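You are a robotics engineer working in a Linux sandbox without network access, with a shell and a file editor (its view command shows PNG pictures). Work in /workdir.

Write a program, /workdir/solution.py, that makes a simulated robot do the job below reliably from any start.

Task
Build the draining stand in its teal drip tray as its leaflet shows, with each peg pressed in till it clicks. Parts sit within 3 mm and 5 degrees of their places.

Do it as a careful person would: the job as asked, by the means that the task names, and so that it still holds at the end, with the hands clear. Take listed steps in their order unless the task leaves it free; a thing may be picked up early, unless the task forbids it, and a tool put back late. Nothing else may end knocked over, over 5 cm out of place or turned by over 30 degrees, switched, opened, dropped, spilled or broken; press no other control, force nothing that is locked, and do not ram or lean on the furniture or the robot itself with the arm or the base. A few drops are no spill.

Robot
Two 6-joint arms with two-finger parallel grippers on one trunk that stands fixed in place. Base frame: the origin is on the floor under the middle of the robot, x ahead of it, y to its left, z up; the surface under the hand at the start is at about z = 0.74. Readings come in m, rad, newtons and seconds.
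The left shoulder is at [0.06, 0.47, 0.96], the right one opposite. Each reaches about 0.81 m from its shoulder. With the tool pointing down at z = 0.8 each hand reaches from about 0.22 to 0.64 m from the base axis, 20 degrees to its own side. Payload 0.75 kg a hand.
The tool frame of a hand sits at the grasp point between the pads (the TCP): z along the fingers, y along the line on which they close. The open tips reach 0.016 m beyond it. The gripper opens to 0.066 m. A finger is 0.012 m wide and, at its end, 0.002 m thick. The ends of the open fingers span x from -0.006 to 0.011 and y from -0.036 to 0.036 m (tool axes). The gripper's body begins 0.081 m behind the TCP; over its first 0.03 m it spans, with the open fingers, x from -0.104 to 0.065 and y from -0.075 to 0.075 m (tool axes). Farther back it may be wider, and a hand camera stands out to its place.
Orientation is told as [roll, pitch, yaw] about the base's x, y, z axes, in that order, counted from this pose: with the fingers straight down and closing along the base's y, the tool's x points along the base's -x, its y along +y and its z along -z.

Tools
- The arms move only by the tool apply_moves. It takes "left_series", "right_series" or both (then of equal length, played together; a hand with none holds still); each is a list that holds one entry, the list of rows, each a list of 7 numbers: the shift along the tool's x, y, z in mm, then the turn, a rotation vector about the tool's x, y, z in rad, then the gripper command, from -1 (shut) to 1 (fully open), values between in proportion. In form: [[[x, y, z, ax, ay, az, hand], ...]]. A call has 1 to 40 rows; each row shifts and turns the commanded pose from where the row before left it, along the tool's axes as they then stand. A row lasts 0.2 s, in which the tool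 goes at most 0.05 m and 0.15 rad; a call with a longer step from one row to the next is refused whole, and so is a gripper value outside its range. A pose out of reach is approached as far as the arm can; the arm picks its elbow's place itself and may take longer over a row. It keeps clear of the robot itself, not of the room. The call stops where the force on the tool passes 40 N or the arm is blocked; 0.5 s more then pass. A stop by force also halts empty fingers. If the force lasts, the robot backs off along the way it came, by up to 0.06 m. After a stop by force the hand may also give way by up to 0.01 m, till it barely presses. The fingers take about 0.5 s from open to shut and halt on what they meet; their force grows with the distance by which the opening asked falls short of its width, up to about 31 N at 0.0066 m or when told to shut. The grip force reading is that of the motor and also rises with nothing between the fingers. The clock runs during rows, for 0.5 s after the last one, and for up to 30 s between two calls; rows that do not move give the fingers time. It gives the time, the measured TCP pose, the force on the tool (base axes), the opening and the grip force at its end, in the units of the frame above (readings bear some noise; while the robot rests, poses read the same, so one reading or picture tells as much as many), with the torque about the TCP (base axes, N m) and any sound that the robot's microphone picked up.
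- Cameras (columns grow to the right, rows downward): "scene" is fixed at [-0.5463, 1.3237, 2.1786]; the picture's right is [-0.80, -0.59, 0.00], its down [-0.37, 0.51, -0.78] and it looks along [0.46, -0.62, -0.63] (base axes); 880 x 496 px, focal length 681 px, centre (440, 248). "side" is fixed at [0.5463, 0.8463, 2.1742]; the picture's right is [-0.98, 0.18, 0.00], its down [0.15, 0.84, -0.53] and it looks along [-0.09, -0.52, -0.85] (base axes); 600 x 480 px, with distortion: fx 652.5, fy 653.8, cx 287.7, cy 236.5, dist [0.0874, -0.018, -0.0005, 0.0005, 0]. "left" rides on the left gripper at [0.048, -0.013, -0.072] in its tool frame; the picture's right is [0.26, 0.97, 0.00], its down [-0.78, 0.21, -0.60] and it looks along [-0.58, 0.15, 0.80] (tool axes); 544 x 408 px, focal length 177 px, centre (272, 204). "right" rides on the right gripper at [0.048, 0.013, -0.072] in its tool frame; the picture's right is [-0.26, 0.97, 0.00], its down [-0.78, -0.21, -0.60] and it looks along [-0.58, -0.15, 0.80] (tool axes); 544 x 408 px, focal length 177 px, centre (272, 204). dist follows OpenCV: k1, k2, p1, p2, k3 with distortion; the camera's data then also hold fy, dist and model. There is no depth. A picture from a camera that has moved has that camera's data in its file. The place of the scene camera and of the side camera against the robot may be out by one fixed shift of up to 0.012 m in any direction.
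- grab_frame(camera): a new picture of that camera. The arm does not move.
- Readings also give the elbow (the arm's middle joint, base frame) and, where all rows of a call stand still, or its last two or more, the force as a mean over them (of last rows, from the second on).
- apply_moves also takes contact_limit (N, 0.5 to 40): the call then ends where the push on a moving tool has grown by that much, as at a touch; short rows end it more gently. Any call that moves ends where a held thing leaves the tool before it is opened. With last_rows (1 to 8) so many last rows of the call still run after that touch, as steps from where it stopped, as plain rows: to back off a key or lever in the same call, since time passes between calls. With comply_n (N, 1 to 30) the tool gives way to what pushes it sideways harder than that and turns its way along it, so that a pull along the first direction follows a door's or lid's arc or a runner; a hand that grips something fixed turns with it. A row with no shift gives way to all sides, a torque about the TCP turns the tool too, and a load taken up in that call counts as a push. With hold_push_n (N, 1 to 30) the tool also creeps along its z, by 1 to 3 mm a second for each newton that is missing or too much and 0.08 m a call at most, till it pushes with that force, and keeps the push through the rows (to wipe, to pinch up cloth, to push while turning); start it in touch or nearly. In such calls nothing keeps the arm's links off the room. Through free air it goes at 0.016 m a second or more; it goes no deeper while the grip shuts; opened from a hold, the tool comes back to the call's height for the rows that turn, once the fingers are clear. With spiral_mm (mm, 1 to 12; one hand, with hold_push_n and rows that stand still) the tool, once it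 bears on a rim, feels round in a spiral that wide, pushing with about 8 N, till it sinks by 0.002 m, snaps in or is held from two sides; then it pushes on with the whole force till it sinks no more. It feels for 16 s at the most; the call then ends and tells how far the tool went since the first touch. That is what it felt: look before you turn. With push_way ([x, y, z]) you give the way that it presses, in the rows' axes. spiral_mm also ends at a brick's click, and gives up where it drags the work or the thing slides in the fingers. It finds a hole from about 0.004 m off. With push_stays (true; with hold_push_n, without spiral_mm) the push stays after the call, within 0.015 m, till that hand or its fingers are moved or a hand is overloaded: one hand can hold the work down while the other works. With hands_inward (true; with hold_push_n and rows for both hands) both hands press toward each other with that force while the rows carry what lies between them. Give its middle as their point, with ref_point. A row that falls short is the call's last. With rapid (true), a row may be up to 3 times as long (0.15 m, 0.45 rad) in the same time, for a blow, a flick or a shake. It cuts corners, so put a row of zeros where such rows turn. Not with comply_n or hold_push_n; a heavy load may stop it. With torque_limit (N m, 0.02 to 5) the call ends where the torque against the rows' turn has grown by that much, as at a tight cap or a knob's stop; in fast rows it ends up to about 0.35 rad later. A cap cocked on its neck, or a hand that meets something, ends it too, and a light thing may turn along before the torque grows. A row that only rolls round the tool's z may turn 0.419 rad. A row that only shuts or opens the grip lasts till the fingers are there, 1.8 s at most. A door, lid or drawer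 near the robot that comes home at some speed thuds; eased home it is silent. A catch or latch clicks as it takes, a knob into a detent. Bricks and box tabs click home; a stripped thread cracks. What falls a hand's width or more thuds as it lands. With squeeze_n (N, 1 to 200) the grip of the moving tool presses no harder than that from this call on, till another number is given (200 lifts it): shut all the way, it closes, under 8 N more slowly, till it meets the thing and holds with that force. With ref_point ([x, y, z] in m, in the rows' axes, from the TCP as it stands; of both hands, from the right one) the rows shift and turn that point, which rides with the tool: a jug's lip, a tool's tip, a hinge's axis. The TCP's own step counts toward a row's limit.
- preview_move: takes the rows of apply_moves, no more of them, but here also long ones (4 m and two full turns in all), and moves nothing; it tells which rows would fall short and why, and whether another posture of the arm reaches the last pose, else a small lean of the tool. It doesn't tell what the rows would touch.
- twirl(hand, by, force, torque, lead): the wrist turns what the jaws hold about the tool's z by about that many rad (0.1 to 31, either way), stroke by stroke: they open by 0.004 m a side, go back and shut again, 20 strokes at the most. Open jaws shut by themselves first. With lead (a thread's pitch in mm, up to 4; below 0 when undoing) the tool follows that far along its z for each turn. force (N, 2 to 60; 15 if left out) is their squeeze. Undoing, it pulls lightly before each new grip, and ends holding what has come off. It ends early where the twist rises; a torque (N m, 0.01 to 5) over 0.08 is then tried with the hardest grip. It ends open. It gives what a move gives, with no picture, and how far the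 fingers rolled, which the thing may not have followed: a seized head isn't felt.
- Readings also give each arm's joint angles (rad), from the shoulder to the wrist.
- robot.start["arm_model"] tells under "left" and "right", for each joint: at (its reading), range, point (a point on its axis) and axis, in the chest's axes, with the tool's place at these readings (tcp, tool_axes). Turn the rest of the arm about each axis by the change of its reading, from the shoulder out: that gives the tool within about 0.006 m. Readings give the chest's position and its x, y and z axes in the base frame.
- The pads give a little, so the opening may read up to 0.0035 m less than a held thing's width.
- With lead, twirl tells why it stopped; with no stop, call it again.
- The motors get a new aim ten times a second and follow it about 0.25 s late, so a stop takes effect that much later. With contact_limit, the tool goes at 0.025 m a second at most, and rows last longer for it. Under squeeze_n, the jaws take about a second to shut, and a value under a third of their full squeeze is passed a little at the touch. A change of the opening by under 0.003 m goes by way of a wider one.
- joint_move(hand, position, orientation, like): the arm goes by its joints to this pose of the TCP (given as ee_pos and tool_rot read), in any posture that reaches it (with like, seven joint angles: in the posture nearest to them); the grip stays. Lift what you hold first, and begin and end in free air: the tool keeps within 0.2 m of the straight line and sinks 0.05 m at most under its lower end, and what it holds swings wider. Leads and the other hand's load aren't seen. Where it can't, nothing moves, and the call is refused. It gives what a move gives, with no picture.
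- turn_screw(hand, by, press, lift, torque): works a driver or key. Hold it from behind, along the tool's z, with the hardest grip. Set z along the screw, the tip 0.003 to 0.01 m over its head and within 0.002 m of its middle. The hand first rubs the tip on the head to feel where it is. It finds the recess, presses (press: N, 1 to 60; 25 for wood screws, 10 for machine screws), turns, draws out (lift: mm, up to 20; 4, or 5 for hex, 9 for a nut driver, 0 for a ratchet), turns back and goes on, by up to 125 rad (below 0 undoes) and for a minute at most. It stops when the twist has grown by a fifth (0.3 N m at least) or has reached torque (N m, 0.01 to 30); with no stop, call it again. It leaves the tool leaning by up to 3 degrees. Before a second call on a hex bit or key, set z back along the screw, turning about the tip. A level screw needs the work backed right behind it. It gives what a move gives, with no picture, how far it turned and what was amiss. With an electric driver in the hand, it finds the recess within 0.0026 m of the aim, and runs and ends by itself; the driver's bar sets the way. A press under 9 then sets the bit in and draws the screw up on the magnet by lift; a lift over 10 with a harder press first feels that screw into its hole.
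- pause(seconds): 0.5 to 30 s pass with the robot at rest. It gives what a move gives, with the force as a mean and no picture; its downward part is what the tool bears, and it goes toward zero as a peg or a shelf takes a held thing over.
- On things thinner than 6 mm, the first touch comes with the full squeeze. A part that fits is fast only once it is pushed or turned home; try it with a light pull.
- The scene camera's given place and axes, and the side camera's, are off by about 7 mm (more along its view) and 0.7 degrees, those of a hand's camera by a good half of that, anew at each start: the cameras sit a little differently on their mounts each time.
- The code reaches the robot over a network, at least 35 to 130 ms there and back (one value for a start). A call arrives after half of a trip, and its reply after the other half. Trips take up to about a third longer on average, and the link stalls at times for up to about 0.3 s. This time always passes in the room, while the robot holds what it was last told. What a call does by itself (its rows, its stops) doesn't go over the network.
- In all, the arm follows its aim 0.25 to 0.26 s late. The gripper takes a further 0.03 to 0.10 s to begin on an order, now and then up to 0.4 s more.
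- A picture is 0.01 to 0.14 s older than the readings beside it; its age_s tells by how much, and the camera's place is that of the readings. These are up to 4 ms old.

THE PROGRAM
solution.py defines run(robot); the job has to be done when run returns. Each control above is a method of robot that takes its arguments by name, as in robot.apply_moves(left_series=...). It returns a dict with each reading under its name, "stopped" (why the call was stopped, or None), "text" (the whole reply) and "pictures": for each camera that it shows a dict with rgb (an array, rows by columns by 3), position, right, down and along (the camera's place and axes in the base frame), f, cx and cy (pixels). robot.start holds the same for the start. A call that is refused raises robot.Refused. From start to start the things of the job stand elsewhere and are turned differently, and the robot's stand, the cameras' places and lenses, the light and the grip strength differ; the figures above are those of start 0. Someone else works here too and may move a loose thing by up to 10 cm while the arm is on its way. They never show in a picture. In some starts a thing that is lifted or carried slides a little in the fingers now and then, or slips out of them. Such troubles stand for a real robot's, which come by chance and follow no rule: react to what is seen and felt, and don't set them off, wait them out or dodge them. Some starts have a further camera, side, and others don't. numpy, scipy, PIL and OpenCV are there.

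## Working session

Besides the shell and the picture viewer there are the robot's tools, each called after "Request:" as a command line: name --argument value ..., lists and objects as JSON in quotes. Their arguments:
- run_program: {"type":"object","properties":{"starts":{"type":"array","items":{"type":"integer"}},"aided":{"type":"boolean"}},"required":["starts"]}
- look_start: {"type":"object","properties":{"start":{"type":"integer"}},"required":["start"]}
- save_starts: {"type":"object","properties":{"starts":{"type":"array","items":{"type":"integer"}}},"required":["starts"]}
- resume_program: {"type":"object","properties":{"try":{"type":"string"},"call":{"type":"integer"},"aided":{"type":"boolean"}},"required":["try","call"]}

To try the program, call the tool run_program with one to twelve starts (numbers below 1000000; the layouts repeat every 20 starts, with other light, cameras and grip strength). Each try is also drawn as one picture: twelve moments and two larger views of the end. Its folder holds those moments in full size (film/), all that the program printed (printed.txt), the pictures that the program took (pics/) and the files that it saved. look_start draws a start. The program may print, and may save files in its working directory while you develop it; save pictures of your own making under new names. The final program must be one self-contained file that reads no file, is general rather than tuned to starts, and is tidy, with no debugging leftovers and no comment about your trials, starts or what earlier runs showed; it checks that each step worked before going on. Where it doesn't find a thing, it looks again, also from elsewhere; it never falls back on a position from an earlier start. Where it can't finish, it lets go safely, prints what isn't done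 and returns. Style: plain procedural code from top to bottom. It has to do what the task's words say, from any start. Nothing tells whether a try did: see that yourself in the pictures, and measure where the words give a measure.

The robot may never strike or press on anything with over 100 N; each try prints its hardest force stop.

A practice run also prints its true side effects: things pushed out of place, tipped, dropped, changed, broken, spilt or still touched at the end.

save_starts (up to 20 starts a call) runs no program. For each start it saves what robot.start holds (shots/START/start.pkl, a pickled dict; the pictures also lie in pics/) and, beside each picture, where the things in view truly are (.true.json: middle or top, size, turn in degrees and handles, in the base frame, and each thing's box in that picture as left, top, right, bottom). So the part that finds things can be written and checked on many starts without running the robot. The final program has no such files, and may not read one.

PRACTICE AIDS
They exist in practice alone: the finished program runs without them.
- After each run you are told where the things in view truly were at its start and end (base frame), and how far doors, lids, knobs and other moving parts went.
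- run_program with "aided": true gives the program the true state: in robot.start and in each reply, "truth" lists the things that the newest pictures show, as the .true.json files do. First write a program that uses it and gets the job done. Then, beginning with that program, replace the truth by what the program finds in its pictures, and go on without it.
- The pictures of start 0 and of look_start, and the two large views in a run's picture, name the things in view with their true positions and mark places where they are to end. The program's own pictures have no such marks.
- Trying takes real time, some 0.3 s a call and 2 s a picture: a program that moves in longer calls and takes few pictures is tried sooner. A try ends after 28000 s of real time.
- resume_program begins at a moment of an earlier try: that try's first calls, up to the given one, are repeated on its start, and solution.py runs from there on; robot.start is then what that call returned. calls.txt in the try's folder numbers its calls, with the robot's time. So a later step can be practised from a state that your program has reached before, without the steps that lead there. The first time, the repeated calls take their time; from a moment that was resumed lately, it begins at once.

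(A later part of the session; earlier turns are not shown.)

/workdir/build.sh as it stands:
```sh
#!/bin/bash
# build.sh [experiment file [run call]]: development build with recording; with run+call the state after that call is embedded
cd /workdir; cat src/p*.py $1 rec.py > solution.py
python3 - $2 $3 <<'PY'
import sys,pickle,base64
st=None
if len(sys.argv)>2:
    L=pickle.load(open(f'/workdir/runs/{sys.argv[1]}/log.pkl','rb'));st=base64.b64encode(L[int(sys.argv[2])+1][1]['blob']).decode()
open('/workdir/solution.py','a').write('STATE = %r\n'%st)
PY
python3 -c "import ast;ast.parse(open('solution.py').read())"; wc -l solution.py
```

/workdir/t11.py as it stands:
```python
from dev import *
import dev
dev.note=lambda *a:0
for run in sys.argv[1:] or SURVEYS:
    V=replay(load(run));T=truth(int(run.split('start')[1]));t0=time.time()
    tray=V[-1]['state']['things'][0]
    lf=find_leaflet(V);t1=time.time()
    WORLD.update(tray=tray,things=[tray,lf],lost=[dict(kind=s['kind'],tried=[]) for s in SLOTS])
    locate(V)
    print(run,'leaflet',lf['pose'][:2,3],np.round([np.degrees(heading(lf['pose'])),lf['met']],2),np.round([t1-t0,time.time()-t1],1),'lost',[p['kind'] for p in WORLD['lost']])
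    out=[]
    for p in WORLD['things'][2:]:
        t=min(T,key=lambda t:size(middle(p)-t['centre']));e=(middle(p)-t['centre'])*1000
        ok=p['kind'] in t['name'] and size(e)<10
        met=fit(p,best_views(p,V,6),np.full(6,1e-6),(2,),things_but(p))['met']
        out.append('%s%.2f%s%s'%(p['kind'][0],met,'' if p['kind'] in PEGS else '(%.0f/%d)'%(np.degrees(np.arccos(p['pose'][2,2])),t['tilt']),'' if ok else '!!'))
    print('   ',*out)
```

```bash
cd /workdir && sleep 120; cat o1.txt; pgrep -f t11.py; ./build.sh
```

```text
008_start1 leaflet [0.61 0.  ] [-1.   0.8] [ 2.9 44.9] lost []
    l0.92 l0.93 s0.92 s0.95 s0.95 s0.93 s0.91 s0.93 s0.94 s0.90 b0.91(1/0) b0.87(0/0) c0.94(0/0) p0.96(0/0) p0.88(89/90)
010_start29 leaflet [ 0.66 -0.06] [3.   0.93] [ 2.3 35.2] lost []
    l0.95 l0.97 s0.97 s0.96 s1.00 s0.92 s0.97 s0.94 s0.90 s0.92 b0.84(1/0) b0.78(90/90) c0.88(1/0) p0.87(1/0) p0.86(0/0)
010_start33 leaflet [0.7  0.02] [1.   0.94] [ 2.2 38. ] lost []
    l0.95 l0.92 s0.96 s0.96 s0.93 s0.96 s0.94 s0.97 s0.98 s0.87 b0.95(1/0) b0.94(0/0) c0.92(0/0) p0.94(0/0) p0.91(10/10)
010_start35 leaflet [0.62 0.04] [0.   0.97] [ 3.  49.2] lost []
    l0.95 l0.87 s0.94 s0.96 s0.98 s0.92 s0.95 s0.94 s0.96 s0.96 b0.80(0/0) b0.75(3/3) c0.92(0/0) p0.90(3/4) p0.88(0/0)
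2109 solution.py
```

Request:
run_program --starts '[60,63,65,67,68,71,74,76,69,70,77,78]' --aided false

```text
start 60: the program ran to its end; ended at 1410 s after 609 calls; force stops 0; side effects: none; picture: runs/043_start60/film.png
truly, at the start (base frame, m): drip tray middle [0.436, -0.051, 0.747], turned -86.0 degrees; cross bearer middle [0.56, 0.228, 0.762], turned -18.0 degrees; cross bearer middle [0.534, 0.152, 0.762], turned 177.0 degrees; plate rail middle [0.46, 0.355, 0.761], turned 0.0 degrees; plate rail middle [0.516, 0.453, 0.753], turned 7.0 degrees; cup rail middle [0.46, 0.305, 0.761], turned 0.0 degrees; short peg middle [0.358, -0.33, 0.793], turned -97.0 degrees; short peg middle [0.352, -0.375, 0.793], turned -97.0 degrees; short peg middle [0.405, -0.335, 0.793], turned -97.0 degrees; short peg middle [0.4, -0.381, 0.793], turned -97.0 degrees; short peg middle [0.453, -0.341, 0.793], turned -97.0 degrees; short peg middle [0.448, -0.386, 0.793], turned -97.0 degrees; short peg middle [0.501, -0.346, 0.793], turned -97.0 degrees; short peg middle [0.495, -0.392, 0.793], turned -97.0 degrees; long peg middle [0.548, -0.352, 0.818], turned -97.0 degrees; long peg middle [0.543, -0.398, 0.818], turned -97.0 degrees
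truly, at the end (base frame, m): drip tray middle [0.436, -0.053, 0.747], turned -85.0 degrees; cross bearer middle [0.426, 0.051, 0.759], turned 5.0 degrees; cross bearer middle [0.443, -0.158, 0.759], turned 5.0 degrees; plate rail middle [0.373, -0.059, 0.77], turned 95.0 degrees; plate rail middle [0.435, -0.053, 0.77], turned 94.0 degrees; cup rail middle [0.497, -0.049, 0.77], turned -85.0 degrees; short peg middle [0.44, -0.119, 0.815], turned -14.0 degrees; short peg middle [0.437, -0.075, 0.814], turned -45.0 degrees; short peg middle [0.433, -0.031, 0.814], turned -30.0 degrees; short peg middle [0.43, 0.012, 0.815], turned 30.0 degrees; short peg middle [0.378, -0.125, 0.814], turned -30.0 degrees; short peg middle [0.375, -0.082, 0.815], turned 23.0 degrees; short peg middle [0.371, -0.038, 0.815], turned -91.0 degrees; short peg middle [0.367, 0.005, 0.815], turned 44.0 degrees; long peg middle [0.493, 0.001, 0.84], turned -7.0 degrees; long peg middle [0.5, -0.099, 0.84], turned -23.0 degrees
[608] The stand is built, and every peg has clicked.
[610] sim 1410 cpu 138 wall 2547 calls 611 pictures 176

start 63: the program ran to its end; ended at 1461 s after 641 calls; force stops 0; side effects: none; picture: runs/043_start63/film.png
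truly, at the start (base frame, m): drip tray middle [0.459, -0.1, 0.747], turned -23.0 degrees; cross bearer middle [0.433, 0.188, 0.762], turned 3.0 degrees; cross bearer middle [0.436, 0.138, 0.762], turned 3.0 degrees; plate rail middle [0.491, 0.423, 0.753], turned -166.0 degrees; plate rail middle [0.43, 0.238, 0.761], turned 3.0 degrees; cup rail middle [0.427, 0.288, 0.761], turned 3.0 degrees; short peg middle [0.36, -0.366, 0.793], turned -88.0 degrees; short peg middle [0.362, -0.412, 0.793], turned -88.0 degrees; short peg middle [0.408, -0.364, 0.793], turned -88.0 degrees; short peg middle [0.41, -0.41, 0.793], turned -88.0 degrees; short peg middle [0.456, -0.362, 0.793], turned -88.0 degrees; short peg middle [0.458, -0.408, 0.793], turned -88.0 degrees; short peg middle [0.504, -0.36, 0.793], turned -88.0 degrees; short peg middle [0.506, -0.406, 0.793], turned -88.0 degrees; long peg middle [0.552, -0.358, 0.818], turned -88.0 degrees; long peg middle [0.554, -0.404, 0.818], turned -88.0 degrees
truly, at the end (base frame, m): drip tray middle [0.46, -0.102, 0.747], turned -23.0 degrees; cross bearer middle [0.556, -0.144, 0.759], turned -113.0 degrees; cross bearer middle [0.363, -0.061, 0.759], turned -113.0 degrees; plate rail middle [0.46, -0.102, 0.77], turned -23.0 degrees; plate rail middle [0.435, -0.16, 0.77], turned 157.0 degrees; cup rail middle [0.484, -0.046, 0.77], turned 157.0 degrees; short peg middle [0.399, -0.077, 0.815], turned 70.0 degrees; short peg middle [0.44, -0.094, 0.815], turned 86.0 degrees; short peg middle [0.48, -0.111, 0.814], turned 71.0 degrees; short peg middle [0.52, -0.128, 0.814], turned 71.0 degrees; short peg middle [0.495, -0.185, 0.814], turned 2.0 degrees; short peg middle [0.454, -0.168, 0.815], turned -49.0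 degrees; short peg middle [0.413, -0.151, 0.815], turned -167.0 degrees; short peg middle [0.373, -0.134, 0.814], turned -176.0 degrees; long peg middle [0.53, -0.065, 0.839], turned 3.0 degrees; long peg middle [0.438, -0.026, 0.839], turned -76.0 degrees
[640] The stand is built, and every peg has clicked.
[642] sim 1461 cpu 128 wall 2650 calls 643 pictures 183

start 65: the program ran to its end; ended at 889 s after 367 calls; force stops 0; side effects: none; picture: runs/043_start65/film.png
truly, at the start (base frame, m): drip tray middle [0.437, -0.074, 0.747], turned -70.0 degrees; cross bearer middle [0.46, 0.205, 0.762], turned 0.0 degrees; cross bearer middle [0.46, 0.155, 0.762], turned 0.0 degrees; plate rail middle [0.429, 0.442, 0.753], turned 7.0 degrees; plate rail middle [0.46, 0.255, 0.761], turned 0.0 degrees; cup rail middle [0.561, 0.317, 0.761], turned -176.0 degrees; short peg middle [0.362, -0.336, 0.793], turned -93.0 degrees; short peg middle [0.36, -0.382, 0.793], turned -93.0 degrees; short peg middle [0.41, -0.338, 0.793], turned -93.0 degrees; short peg middle [0.408, -0.384, 0.793], turned -93.0 degrees; short peg middle [0.458, -0.34, 0.793], turned -93.0 degrees; short peg middle [0.456, -0.386, 0.793], turned -93.0 degrees; short peg middle [0.506, -0.342, 0.793], turned -93.0 degrees; short peg middle [0.504, -0.388, 0.793], turned -93.0 degrees; long peg middle [0.554, -0.345, 0.818], turned -93.0 degrees; long peg middle [0.552, -0.39, 0.818], turned -93.0 degrees
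truly, at the end (base frame, m): drip tray middle [0.437, -0.072, 0.747], turned -71.0 degrees; cross bearer middle [0.403, 0.028, 0.759], turned 19.0 degrees; cross bearer middle [0.46, 0.155, 0.762], turned 0.0 degrees; plate rail middle [0.429, 0.442, 0.753], turned 7.0 degrees; plate rail middle [0.46, 0.255, 0.761], turned 0.0 degrees; cup rail middle [0.561, 0.317, 0.761], turned -176.0 degrees; short peg middle [0.362, -0.336, 0.793], turned -93.0 degrees; short peg middle [0.36, -0.382, 0.793], turned -93.0 degrees; short peg middle [0.41, -0.338, 0.793], turned -93.0 degrees; short peg middle [0.408, -0.384, 0.793], turned -93.0 degrees; short peg middle [0.458, -0.34, 0.793], turned -93.0 degrees; short peg middle [0.456, -0.386, 0.793], turned -93.0 degrees; short peg middle [0.506, -0.342, 0.793], turned -93.0 degrees; short peg middle [0.504, -0.388, 0.793], turned -93.0 degrees; long peg middle [0.554, -0.345, 0.818], turned -93.0 degrees; long peg middle [0.552, -0.39, 0.818], turned -93.0 degrees
[115] Setback: the bearer is not seated
[165] Setback: the bearer does not go into its place
[198] Setback: the bearer is not seated
[203] Setback: the bearer is not where it was
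[271] Setback: the bearer does not go into its place
[297] Setback: the bearer is not seen in the hand
[301] Setback: the bearer is not seen in the hand
[304] Setback: the bearer is not seen in the hand
[359] Setback: no hand can bring a bearer to its place
[361] Setback: no hand can bring a bearer to its place
[363] Setback: no hand can bring a bearer to its place
[365] Setback: no hand can bring a bearer to its place
[367] Setback: no hand can bring a bearer to its place
[367] CAPPED [1, 2, 3, 4, 5, 6, 7, 8, 9, 10, 11, 12, 13, 14]
[368] sim 889 cpu 170 wall 1612 calls 369 pictures 131

start 67: the program ran to its end; ended at 2251 s after 964 calls; force stops 0; side effects: none; picture: runs/043_start67/film.png
truly, at the start (base frame, m): drip tray middle [0.46, -0.077, 0.747], turned 75.0 degrees; cross bearer middle [0.443, 0.211, 0.762], turned -6.0 degrees; cross bearer middle [0.392, 0.159, 0.762], turned 7.0 degrees; plate rail middle [0.409, 0.462, 0.753], turned 8.0 degrees; plate rail middle [0.449, 0.26, 0.761], turned -6.0 degrees; cup rail middle [0.454, 0.31, 0.761], turned -6.0 degrees; short peg middle [0.363, -0.319, 0.793], turned -96.0 degrees; short peg middle [0.358, -0.365, 0.793], turned -96.0 degrees; short peg middle [0.411, -0.324, 0.793], turned -96.0 degrees; short peg middle [0.406, -0.37, 0.793], turned -96.0 degrees; short peg middle [0.459, -0.329, 0.793], turned -96.0 degrees; short peg middle [0.454, -0.375, 0.793], turned -96.0 degrees; short peg middle [0.506, -0.334, 0.793], turned -96.0 degrees; short peg middle [0.501, -0.38, 0.793], turned -96.0 degrees; long peg middle [0.554, -0.339, 0.818], turned -96.0 degrees; long peg middle [0.549, -0.385, 0.818], turned -96.0 degrees
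truly, at the end (base frame, m): drip tray middle [0.463, -0.076, 0.747], turned 75.0 degrees; cross bearer middle [0.436, -0.178, 0.759], turned 165.0 degrees; cross bearer middle [0.49, 0.025, 0.759], turned -15.0 degrees; plate rail middle [0.403, -0.061, 0.77], turned 75.0 degrees; plate rail middle [0.463, -0.077, 0.77], turned -105.0 degrees; cup rail middle [0.523, -0.092, 0.77], turned 75.0 degrees; short peg middle [0.48, -0.013, 0.814], turned 11.0 degrees; short peg middle [0.469, -0.055, 0.814], turned -5.0 degrees; short peg middle [0.458, -0.098, 0.815], turned -4.0 degrees; short peg middle [0.446, -0.141, 0.815], turned 168.0 degrees; short peg middle [0.386, -0.126, 0.815], turned 57.0 degrees; short peg middle [0.397, -0.083, 0.816], turned 2.0 degrees; short peg middle [0.409, -0.04, 0.815], turned 26.0 degrees; short peg middle [0.42, 0.002, 0.815], turned -110.0 degrees; long peg middle [0.511, -0.141, 0.839], turned 7.0 degrees; long peg middle [0.536, -0.044, 0.84], turned -103.0 degrees
[198] Setback: the bearer does not go into its place
[253] Setback: the bearer does not go into its place
[317] Setback: the bearer does not go into its place
[384] Setback: the bearer does not go into its place
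[476] REPLY ['stopped in row 13 (left hand): the held thing left the tool; the commanded pose is now the measured one']
[476] Setback: the left arm was stopped: stopped in row 13 (left hand): the held thing left the tool; the commanded pose is now the measured one
[476] Setback: the plate rail has slipped out of the fingers
[963] The stand is built, and every peg has clicked.
[965] sim 2251 cpu 201 wall 3680 calls 966 pictures 261

start 68: the program ran to its end; ended at 1609 s after 716 calls; force stops 0; side effects: none; picture: runs/043_start68/film.png
truly, at the start (base frame, m): drip tray middle [0.438, -0.063, 0.747], turned -174.0 degrees; cross bearer middle [0.533, 0.196, 0.762], turned -175.0 degrees; cross bearer middle [0.481, 0.126, 0.762], turned -1.0 degrees; plate rail middle [0.486, 0.326, 0.761], turned -1.0 degrees; plate rail middle [0.471, 0.469, 0.753], turned -151.0 degrees; cup rail middle [0.493, 0.266, 0.761], turned -176.0 degrees; short peg middle [0.358, -0.353, 0.793], turned -83.0 degrees; short peg middle [0.364, -0.399, 0.793], turned -83.0 degrees; short peg middle [0.406, -0.347, 0.793], turned -83.0 degrees; short peg middle [0.412, -0.393, 0.793], turned -83.0 degrees; short peg middle [0.454, -0.341, 0.793], turned -83.0 degrees; short peg middle [0.459, -0.387, 0.793], turned -83.0 degrees; short peg middle [0.501, -0.335, 0.793], turned -83.0 degrees; short peg middle [0.507, -0.381, 0.793], turned -83.0 degrees; long peg middle [0.549, -0.329, 0.818], turned -83.0 degrees; long peg middle [0.555, -0.375, 0.818], turned -83.0 degrees
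truly, at the end (base frame, m): drip tray middle [0.438, -0.063, 0.747], turned -174.0 degrees; cross bearer middle [0.541, -0.053, 0.759], turned 96.0 degrees; cross bearer middle [0.332, -0.074, 0.759], turned -84.0 degrees; plate rail middle [0.443, -0.126, 0.77], turned -174.0 degrees; plate rail middle [0.437, -0.064, 0.77], turned -174.0 degrees; cup rail middle [0.431, -0.002, 0.77], turned -174.0 degrees; short peg middle [0.503, -0.057, 0.814], turned 16.0 degrees; short peg middle [0.459, -0.062, 0.815], turned 41.0 degrees; short peg middle [0.415, -0.066, 0.815], turned 15.0 degrees; short peg middle [0.371, -0.071, 0.815], turned -19.0 degrees; short peg middle [0.509, -0.119, 0.814], turned 0.0 degrees; short peg middle [0.465, -0.123, 0.814], turned -1.0 degrees; short peg middle [0.42, -0.128, 0.815], turned -137.0 degrees; short peg middle [0.378, -0.132, 0.815], turned -79.0 degrees; long peg middle [0.48, 0.003, 0.84], turned -5.0 degrees; long peg middle [0.381, -0.007, 0.84], turned -50.0 degrees
[207] Setback: the plate rail is not seated
[715] The stand is built, and every peg has clicked.
[717] sim 1609 cpu 151 wall 2894 calls 718 pictures 203

start 71: the program ran to its end; ended at 1478 s after 645 calls; force stops 0; side effects: none; picture: runs/043_start71/film.png
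truly, at the start (base frame, m): drip tray middle [0.334, 0.005, 0.747], turned -91.0 degrees; cross bearer middle [0.404, 0.257, 0.762], turned 0.0 degrees; cross bearer middle [0.404, 0.207, 0.762], turned 0.0 degrees; plate rail middle [0.451, 0.385, 0.761], turned -5.0 degrees; plate rail middle [0.565, 0.492, 0.753], turned 3.0 degrees; cup rail middle [0.567, 0.052, 0.753], turned 91.0 degrees; short peg middle [0.306, -0.295, 0.793], turned -70.0 degrees; short peg middle [0.322, -0.339, 0.793], turned -70.0 degrees; short peg middle [0.351, -0.279, 0.793], turned -70.0 degrees; short peg middle [0.367, -0.322, 0.793], turned -70.0 degrees; short peg middle [0.397, -0.262, 0.793], turned -70.0 degrees; short peg middle [0.412, -0.306, 0.793], turned -70.0 degrees; short peg middle [0.442, -0.246, 0.793], turned -70.0 degrees; short peg middle [0.457, -0.289, 0.793], turned -70.0 degrees; long peg middle [0.487, -0.23, 0.818], turned -70.0 degrees; long peg middle [0.503, -0.273, 0.818], turned -70.0 degrees
truly, at the end (base frame, m): drip tray middle [0.334, 0.005, 0.747], turned -91.0 degrees; cross bearer middle [0.335, 0.109, 0.759], turned -1.0 degrees; cross bearer middle [0.333, -0.101, 0.759], turned -1.0 degrees; plate rail middle [0.272, 0.004, 0.77], turned -91.0 degrees; plate rail middle [0.333, 0.004, 0.77], turned -91.0 degrees; cup rail middle [0.396, 0.003, 0.77], turned 89.0 degrees; short peg middle [0.334, 0.07, 0.815], turned 12.0 degrees; short peg middle [0.334, 0.025, 0.815], turned 34.0 degrees; short peg middle [0.333, -0.018, 0.815], turned 14.0 degrees; short peg middle [0.333, -0.063, 0.815], turned 25.0 degrees; short peg middle [0.272, 0.07, 0.814], turned 39.0 degrees; short peg middle [0.271, 0.026, 0.815], turned 44.0 degrees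; short peg middle [0.271, -0.019, 0.816], turned 43.0 degrees; short peg middle [0.271, -0.063, 0.815], turned 42.0 degrees; long peg middle [0.395, -0.047, 0.84], turned -22.0 degrees; long peg middle [0.396, 0.053, 0.84], turned 26.0 degrees
[644] The stand is built, and every peg has clicked.
[646] sim 1478 cpu 146 wall 2745 calls 647 pictures 181

start 74: the program ran to its end; ended at 1572 s after 680 calls; force stops 0; side effects: none; picture: runs/043_start74/film.png
truly, at the start (base frame, m): drip tray middle [0.445, -0.094, 0.747], turned 6.0 degrees; cross bearer middle [0.462, 0.199, 0.762], turned 4.0 degrees; cross bearer middle [0.383, 0.1, 0.759], turned 21.0 degrees; plate rail middle [0.461, 0.426, 0.758], turned -40.0 degrees; plate rail middle [0.458, 0.249, 0.761], turned 4.0 degrees; cup rail middle [0.455, 0.299, 0.761], turned 4.0 degrees; short peg middle [0.358, -0.315, 0.793], turned -91.0 degrees; short peg middle [0.358, -0.361, 0.793], turned -91.0 degrees; short peg middle [0.406, -0.316, 0.793], turned -91.0 degrees; short peg middle [0.406, -0.362, 0.793], turned -91.0 degrees; short peg middle [0.454, -0.317, 0.793], turned -91.0 degrees; short peg middle [0.454, -0.363, 0.793], turned -91.0 degrees; short peg middle [0.502, -0.317, 0.793], turned -91.0 degrees; short peg middle [0.502, -0.363, 0.793], turned -91.0 degrees; long peg middle [0.55, -0.318, 0.818], turned -91.0 degrees; long peg middle [0.55, -0.364, 0.818], turned -91.0 degrees
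truly, at the end (base frame, m): drip tray middle [0.445, -0.096, 0.747], turned 6.0 degrees; cross bearer middle [0.548, -0.086, 0.759], turned -84.0 degrees; cross bearer middle [0.34, -0.108, 0.759], turned -84.0 degrees; plate rail middle [0.444, -0.097, 0.77], turned 6.0 degrees; plate rail middle [0.45, -0.159, 0.77], turned -174.0 degrees; cup rail middle [0.437, -0.035, 0.77], turned -174.0 degrees; short peg middle [0.378, -0.104, 0.815], turned 30.0 degrees; short peg middle [0.422, -0.1, 0.815], turned 63.0 degrees; short peg middle [0.466, -0.095, 0.814], turned 49.0 degrees; short peg middle [0.509, -0.09, 0.815], turned 38.0 degrees; short peg middle [0.515, -0.152, 0.815], turned -14.0 degrees; short peg middle [0.472, -0.157, 0.815], turned -11.0 degrees; short peg middle [0.428, -0.161, 0.815], turned -146.0 degrees; short peg middle [0.384, -0.166, 0.815], turned -82.0 degrees; long peg middle [0.487, -0.03, 0.84], turned -5.0 degrees; long peg middle [0.387, -0.041, 0.84], turned -51.0 degrees
[679] The stand is built, and every peg has clicked.
[681] sim 1572 cpu 141 wall 2750 calls 682 pictures 194

start 76: the program ran to its end; ended at 1607 s after 708 calls; force stops 0; side effects: none; picture: runs/043_start76/film.png
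truly, at the start (base frame, m): drip tray middle [0.447, -0.051, 0.747], turned 123.0 degrees; cross bearer middle [0.427, 0.263, 0.762], turned -5.0 degrees; cross bearer middle [0.422, 0.213, 0.762], turned -5.0 degrees; plate rail middle [0.409, 0.477, 0.758], turned 24.0 degrees; plate rail middle [0.431, 0.313, 0.761], turned -5.0 degrees; cup rail middle [0.436, 0.363, 0.761], turned -5.0 degrees; short peg middle [0.358, -0.313, 0.793], turned -88.0 degrees; short peg middle [0.36, -0.359, 0.793], turned -88.0 degrees; short peg middle [0.406, -0.311, 0.793], turned -88.0 degrees; short peg middle [0.408, -0.357, 0.793], turned -88.0 degrees; short peg middle [0.454, -0.31, 0.793], turned -88.0 degrees; short peg middle [0.456, -0.356, 0.793], turned -88.0 degrees; short peg middle [0.502, -0.308, 0.793], turned -88.0 degrees; short peg middle [0.504, -0.354, 0.793], turned -88.0 degrees; long peg middle [0.55, -0.307, 0.818], turned -88.0 degrees; long peg middle [0.552, -0.353, 0.818], turned -88.0 degrees
truly, at the end (base frame, m): drip tray middle [0.45, -0.054, 0.747], turned 123.0 degrees; cross bearer middle [0.392, 0.033, 0.759], turned 33.0 degrees; cross bearer middle [0.507, -0.143, 0.759], turned 33.0 degrees; plate rail middle [0.449, -0.055, 0.77], turned 123.0 degrees; plate rail middle [0.397, -0.089, 0.77], turned 123.0 degrees; cup rail middle [0.501, -0.021, 0.77], turned 123.0 degrees; short peg middle [0.485, -0.111, 0.815], turned -2.0 degrees; short peg middle [0.461, -0.074, 0.815], turned -15.0 degrees; short peg middle [0.437, -0.037, 0.815], turned -17.0 degrees; short peg middle [0.413, 0.0, 0.815], turned -3.0 degrees; short peg middle [0.433, -0.145, 0.815], turned -34.0 degrees; short peg middle [0.409, -0.108, 0.815], turned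 -47.0 degrees; short peg middle [0.384, -0.07, 0.815], turned -32.0 degrees; short peg middle [0.361, -0.035, 0.814], turned 30.0 degrees; long peg middle [0.529, -0.063, 0.84], turned -7.0 degrees; long peg middle [0.474, 0.021, 0.839], turned -8.0 degrees
[90] Setback: the bearer is not where it was
[133] Setback: the bearer is not seated
[182] Setback: the bearer does not go into its place
[219] Setback: the bearer is not where it was
[707] The stand is built, and every peg has clicked.
[709] sim 1607 cpu 202 wall 2745 calls 710 pictures 210

start 69: the program ran to its end; ended at 2161 s after 919 calls; force stops 0; side effects: none; picture: runs/043_start69/film.png
truly, at the start (base frame, m): drip tray middle [0.464, -0.05, 0.747], turned 171.0 degrees; cross bearer middle [0.49, 0.186, 0.762], turned 167.0 degrees; cross bearer middle [0.441, 0.108, 0.75], turned 4.0 degrees; plate rail middle [0.542, 0.435, 0.753], turned 160.0 degrees; plate rail middle [0.534, 0.256, 0.761], turned -6.0 degrees; cup rail middle [0.46, 0.305, 0.761], turned 0.0 degrees; short peg middle [0.362, -0.356, 0.793], turned -86.0 degrees; short peg middle [0.365, -0.402, 0.793], turned -86.0 degrees; short peg middle [0.41, -0.353, 0.793], turned -86.0 degrees; short peg middle [0.413, -0.398, 0.793], turned -86.0 degrees; short peg middle [0.458, -0.349, 0.793], turned -86.0 degrees; short peg middle [0.461, -0.395, 0.793], turned -86.0 degrees; short peg middle [0.506, -0.346, 0.793], turned -86.0 degrees; short peg middle [0.509, -0.392, 0.793], turned -86.0 degrees; long peg middle [0.554, -0.343, 0.818], turned -86.0 degrees; long peg middle [0.556, -0.389, 0.818], turned -86.0 degrees
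truly, at the end (base frame, m): drip tray middle [0.465, -0.05, 0.747], turned 171.0 degrees; cross bearer middle [0.361, -0.034, 0.759], turned 81.0 degrees; cross bearer middle [0.568, -0.067, 0.759], turned -99.0 degrees; plate rail middle [0.454, -0.112, 0.77], turned -9.0 degrees; plate rail middle [0.464, -0.05, 0.77], turned 171.0 degrees; cup rail middle [0.474, 0.011, 0.77], turned 171.0 degrees; short peg middle [0.529, -0.061, 0.815], turned 41.0 degrees; short peg middle [0.486, -0.054, 0.814], turned 26.0 degrees; short peg middle [0.442, -0.047, 0.814], turned 40.0 degrees; short peg middle [0.399, -0.04, 0.815], turned 25.0 degrees; short peg middle [0.389, -0.101, 0.815], turned 44.0 degrees; short peg middle [0.432, -0.108, 0.815], turned -80.0 degrees; short peg middle [0.475, -0.115, 0.815], turned -54.0 degrees; short peg middle [0.52, -0.123, 0.815], turned 47.0 degrees; long peg middle [0.524, 0.003, 0.839], turned 167.0 degrees; long peg middle [0.425, 0.019, 0.84], turned -96.0 degrees
[159] Setback: the tray is not where it was
[189] Setback: the tray is not where it was
[212] Setback: the tray is not where it was
[242] Setback: the tray is not where it was
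[471] Setback: the long peg is not where it was
[918] The stand is built, and every peg has clicked.
[920] sim 2161 cpu 191 wall 3694 calls 921 pictures 267

start 70: the program ran to its end; ended at 1374 s after 620 calls; force stops 0; side effects: none; picture: runs/043_start70/film.png
truly, at the start (base frame, m): drip tray middle [0.465, -0.086, 0.747], turned -87.0 degrees; cross bearer middle [0.483, 0.186, 0.762], turned 7.0 degrees; cross bearer middle [0.449, 0.102, 0.75], turned 175.0 degrees; plate rail middle [0.522, 0.451, 0.753], turned 176.0 degrees; plate rail middle [0.452, 0.241, 0.761], turned -2.0 degrees; cup rail middle [0.453, 0.291, 0.761], turned -2.0 degrees; short peg middle [0.356, -0.34, 0.793], turned -85.0 degrees; short peg middle [0.36, -0.386, 0.793], turned -85.0 degrees; short peg middle [0.404, -0.335, 0.793], turned -85.0 degrees; short peg middle [0.408, -0.381, 0.793], turned -85.0 degrees; short peg middle [0.452, -0.331, 0.793], turned -85.0 degrees; short peg middle [0.456, -0.377, 0.793], turned -85.0 degrees; short peg middle [0.499, -0.326, 0.793], turned -85.0 degrees; short peg middle [0.504, -0.372, 0.793], turned -85.0 degrees; long peg middle [0.547, -0.322, 0.818], turned -85.0 degrees; long peg middle [0.552, -0.367, 0.818], turned -85.0 degrees
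truly, at the end (base frame, m): drip tray middle [0.466, -0.084, 0.747], turned -87.0 degrees; cross bearer middle [0.461, 0.021, 0.759], turned 3.0 degrees; cross bearer middle [0.472, -0.189, 0.759], turned 3.0 degrees; plate rail middle [0.467, -0.084, 0.77], turned -87.0 degrees; plate rail middle [0.404, -0.087, 0.77], turned 93.0 degrees; cup rail middle [0.529, -0.08, 0.77], turned 93.0 degrees; short peg middle [0.463, -0.018, 0.814], turned 13.0 degrees; short peg middle [0.466, -0.062, 0.815], turned 36.0 degrees; short peg middle [0.468, -0.106, 0.814], turned 12.0 degrees; short peg middle [0.47, -0.15, 0.814], turned 33.0 degrees; short peg middle [0.407, -0.153, 0.815], turned 58.0 degrees; short peg middle [0.405, -0.11, 0.815], turned 22.0 degrees; short peg middle [0.403, -0.066, 0.815], turned -90.0 degrees; short peg middle [0.4, -0.023, 0.815], turned -88.0 degrees; long peg middle [0.531, -0.13, 0.839], turned -7.0 degrees; long peg middle [0.526, -0.03, 0.84], turned -98.0 degrees
[619] The stand is built, and every peg has clicked.
[621] sim 1374 cpu 141 wall 2545 calls 622 pictures 181

start 77: the program ran to its end; ended at 1550 s after 677 calls; force stops 0; side effects: none; picture: runs/043_start77/film.png
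truly, at the start (base frame, m): drip tray middle [0.498, -0.108, 0.747], turned -97.0 degrees; cross bearer middle [0.313, 0.024, 0.754], turned 99.0 degrees; cross bearer middle [0.51, 0.144, 0.762], turned -168.0 degrees; plate rail middle [0.51, 0.379, 0.761], turned 23.0 degrees; plate rail middle [0.468, 0.256, 0.761], turned 13.0 degrees; cup rail middle [0.456, 0.305, 0.761], turned 13.0 degrees; short peg middle [0.355, -0.352, 0.793], turned -86.0 degrees; short peg middle [0.359, -0.397, 0.793], turned -86.0 degrees; short peg middle [0.403, -0.348, 0.793], turned -86.0 degrees; short peg middle [0.407, -0.394, 0.793], turned -86.0 degrees; short peg middle [0.451, -0.344, 0.793], turned -86.0 degrees; short peg middle [0.454, -0.39, 0.793], turned -86.0 degrees; short peg middle [0.499, -0.34, 0.793], turned -86.0 degrees; short peg middle [0.502, -0.386, 0.793], turned -86.0 degrees; long peg middle [0.547, -0.337, 0.818], turned -86.0 degrees; long peg middle [0.55, -0.383, 0.818], turned -86.0 degrees
truly, at the end (base frame, m): drip tray middle [0.497, -0.109, 0.747], turned -97.0 degrees; cross bearer middle [0.483, -0.214, 0.759], turned -7.0 degrees; cross bearer middle [0.509, -0.005, 0.759], turned 173.0 degrees; plate rail middle [0.496, -0.11, 0.77], turned -97.0 degrees; plate rail middle [0.434, -0.102, 0.77], turned -97.0 degrees; cup rail middle [0.557, -0.118, 0.77], turned -97.0 degrees; short peg middle [0.504, -0.045, 0.814], turned 1.0 degrees; short peg middle [0.499, -0.088, 0.815], turned 27.0 degrees; short peg middle [0.493, -0.132, 0.815], turned 0.0 degrees; short peg middle [0.487, -0.175, 0.815], turned 41.0 degrees; short peg middle [0.443, -0.037, 0.814], turned 16.0 degrees; short peg middle [0.437, -0.081, 0.815], turned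 14.0 degrees; short peg middle [0.431, -0.125, 0.815], turned 21.0 degrees; short peg middle [0.425, -0.169, 0.815], turned -4.0 degrees; long peg middle [0.564, -0.068, 0.839], turned 2.0 degrees; long peg middle [0.551, -0.167, 0.839], turned -37.0 degrees
[676] The stand is built, and every peg has clicked.
[678] sim 1550 cpu 135 wall 2800 calls 679 pictures 193

start 78: the program ran to its end; ended at 1469 s after 629 calls; force stops 0; side effects: none; picture: runs/043_start78/film.png
truly, at the start (base frame, m): drip tray middle [0.458, -0.026, 0.747], turned 29.0 degrees; cross bearer middle [0.455, 0.238, 0.762], turned -2.0 degrees; cross bearer middle [0.453, 0.188, 0.762], turned -2.0 degrees; plate rail middle [0.461, 0.388, 0.761], turned -2.0 degrees; plate rail middle [0.457, 0.288, 0.761], turned -2.0 degrees; cup rail middle [0.509, 0.488, 0.753], turned -12.0 degrees; short peg middle [0.36, -0.287, 0.793], turned -85.0 degrees; short peg middle [0.364, -0.333, 0.793], turned -85.0 degrees; short peg middle [0.408, -0.283, 0.793], turned -85.0 degrees; short peg middle [0.412, -0.329, 0.793], turned -85.0 degrees; short peg middle [0.455, -0.279, 0.793], turned -85.0 degrees; short peg middle [0.46, -0.324, 0.793], turned -85.0 degrees; short peg middle [0.503, -0.274, 0.793], turned -85.0 degrees; short peg middle [0.507, -0.32, 0.793], turned -85.0 degrees; long peg middle [0.551, -0.27, 0.818], turned -85.0 degrees; long peg middle [0.555, -0.316, 0.818], turned -85.0 degrees
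truly, at the end (base frame, m): drip tray middle [0.458, -0.026, 0.747], turned 28.0 degrees; cross bearer middle [0.55, 0.023, 0.759], turned 118.0 degrees; cross bearer middle [0.365, -0.076, 0.759], turned -62.0 degrees; plate rail middle [0.458, -0.027, 0.77], turned 28.0 degrees; plate rail middle [0.487, -0.081, 0.77], turned 28.0 degrees; cup rail middle [0.429, 0.029, 0.77], turned -152.0 degrees; short peg middle [0.4, -0.058, 0.814], turned 58.0 degrees; short peg middle [0.438, -0.037, 0.815], turned 67.0 degrees; short peg middle [0.477, -0.016, 0.815], turned 27.0 degrees; short peg middle [0.516, 0.004, 0.815], turned 47.0 degrees; short peg middle [0.429, -0.112, 0.815], turned 54.0 degrees; short peg middle [0.467, -0.091, 0.815], turned -22.0 degrees; short peg middle [0.506, -0.071, 0.815], turned -22.0 degrees; short peg middle [0.544, -0.05, 0.815], turned -21.0 degrees; long peg middle [0.472, 0.052, 0.84], turned 1.0 degrees; long peg middle [0.384, 0.005, 0.84], turned -22.0 degrees
[235] Setback: the cup rail is not where it was
[628] The stand is built, and every peg has clicked.
[630] sim 1469 cpu 154 wall 2523 calls 631 pictures 185
```

```bash
cd /workdir; ls; wc -l src/*.py; ls runs | tail -15
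```

```text
an2.py
an3.py
an4.py
an5.py
an6.py
an7.py
ba.py
base.py
build.sh
cl.py
dev.py
e1.py
e10.py
e11.py
e12.py
e13.py
e14.py
e15.py
e2.py
e3.py
e4.py
e5.py
e6.py
e7.py
e8.py
e9.py
ed.py
exp1.py
exp2.py
exp3.py
exp4.py
exp5.py
exp6.py
fake.py
jm.py
jm2.py
jm3.py
kfit.py
lst.py
m1.txt
m2.txt
mock.py
mon.txt
mont.py
o1.txt
o2.txt
ortho.py
pics
plot.py
raw.py
rec.py
resume.py
runs
sfm.py
sh.py
shots
solution.py
src
src_ctx6
src_ctx7
src_ctx8
src_old
start0
t1.py
t10.py
t11.py
t12.py
t13.py
t14.py
t15.py
t16.py
t17.py
t18.py
t19.py
t2.py
t20.py
t3.py
t30.py
t31.py
t32.py
t33.py
t34.py
t35.py
t36.py
t37.py
t38.py
t39.py
t4.py
t40.py
t41.py
t42.py
t43.py
t44.py
t45.py
t46.py
t47.py
t48.py
t49.py
t5.py
t50.py
t51.py
t6.py
t7.py
t8.py
t9.py
v
  212 src/p1_geometry.py
  327 src/p2_motion.py
  327 src/p3_vision.py
   91 src/p4_finding.py
  188 src/p5_parts.py
   92 src/p65_stand.py
  110 src/p6_looking.py
  166 src/p7_grips.py
  327 src/p8_handling.py
  221 src/p9_job.py
 2061 total
042_start57
042_start58
042_start59
043_start60
043_start63
043_start65
043_start67
043_start68
043_start69
043_start70
043_start71
043_start74
043_start76
043_start77
043_start78
```

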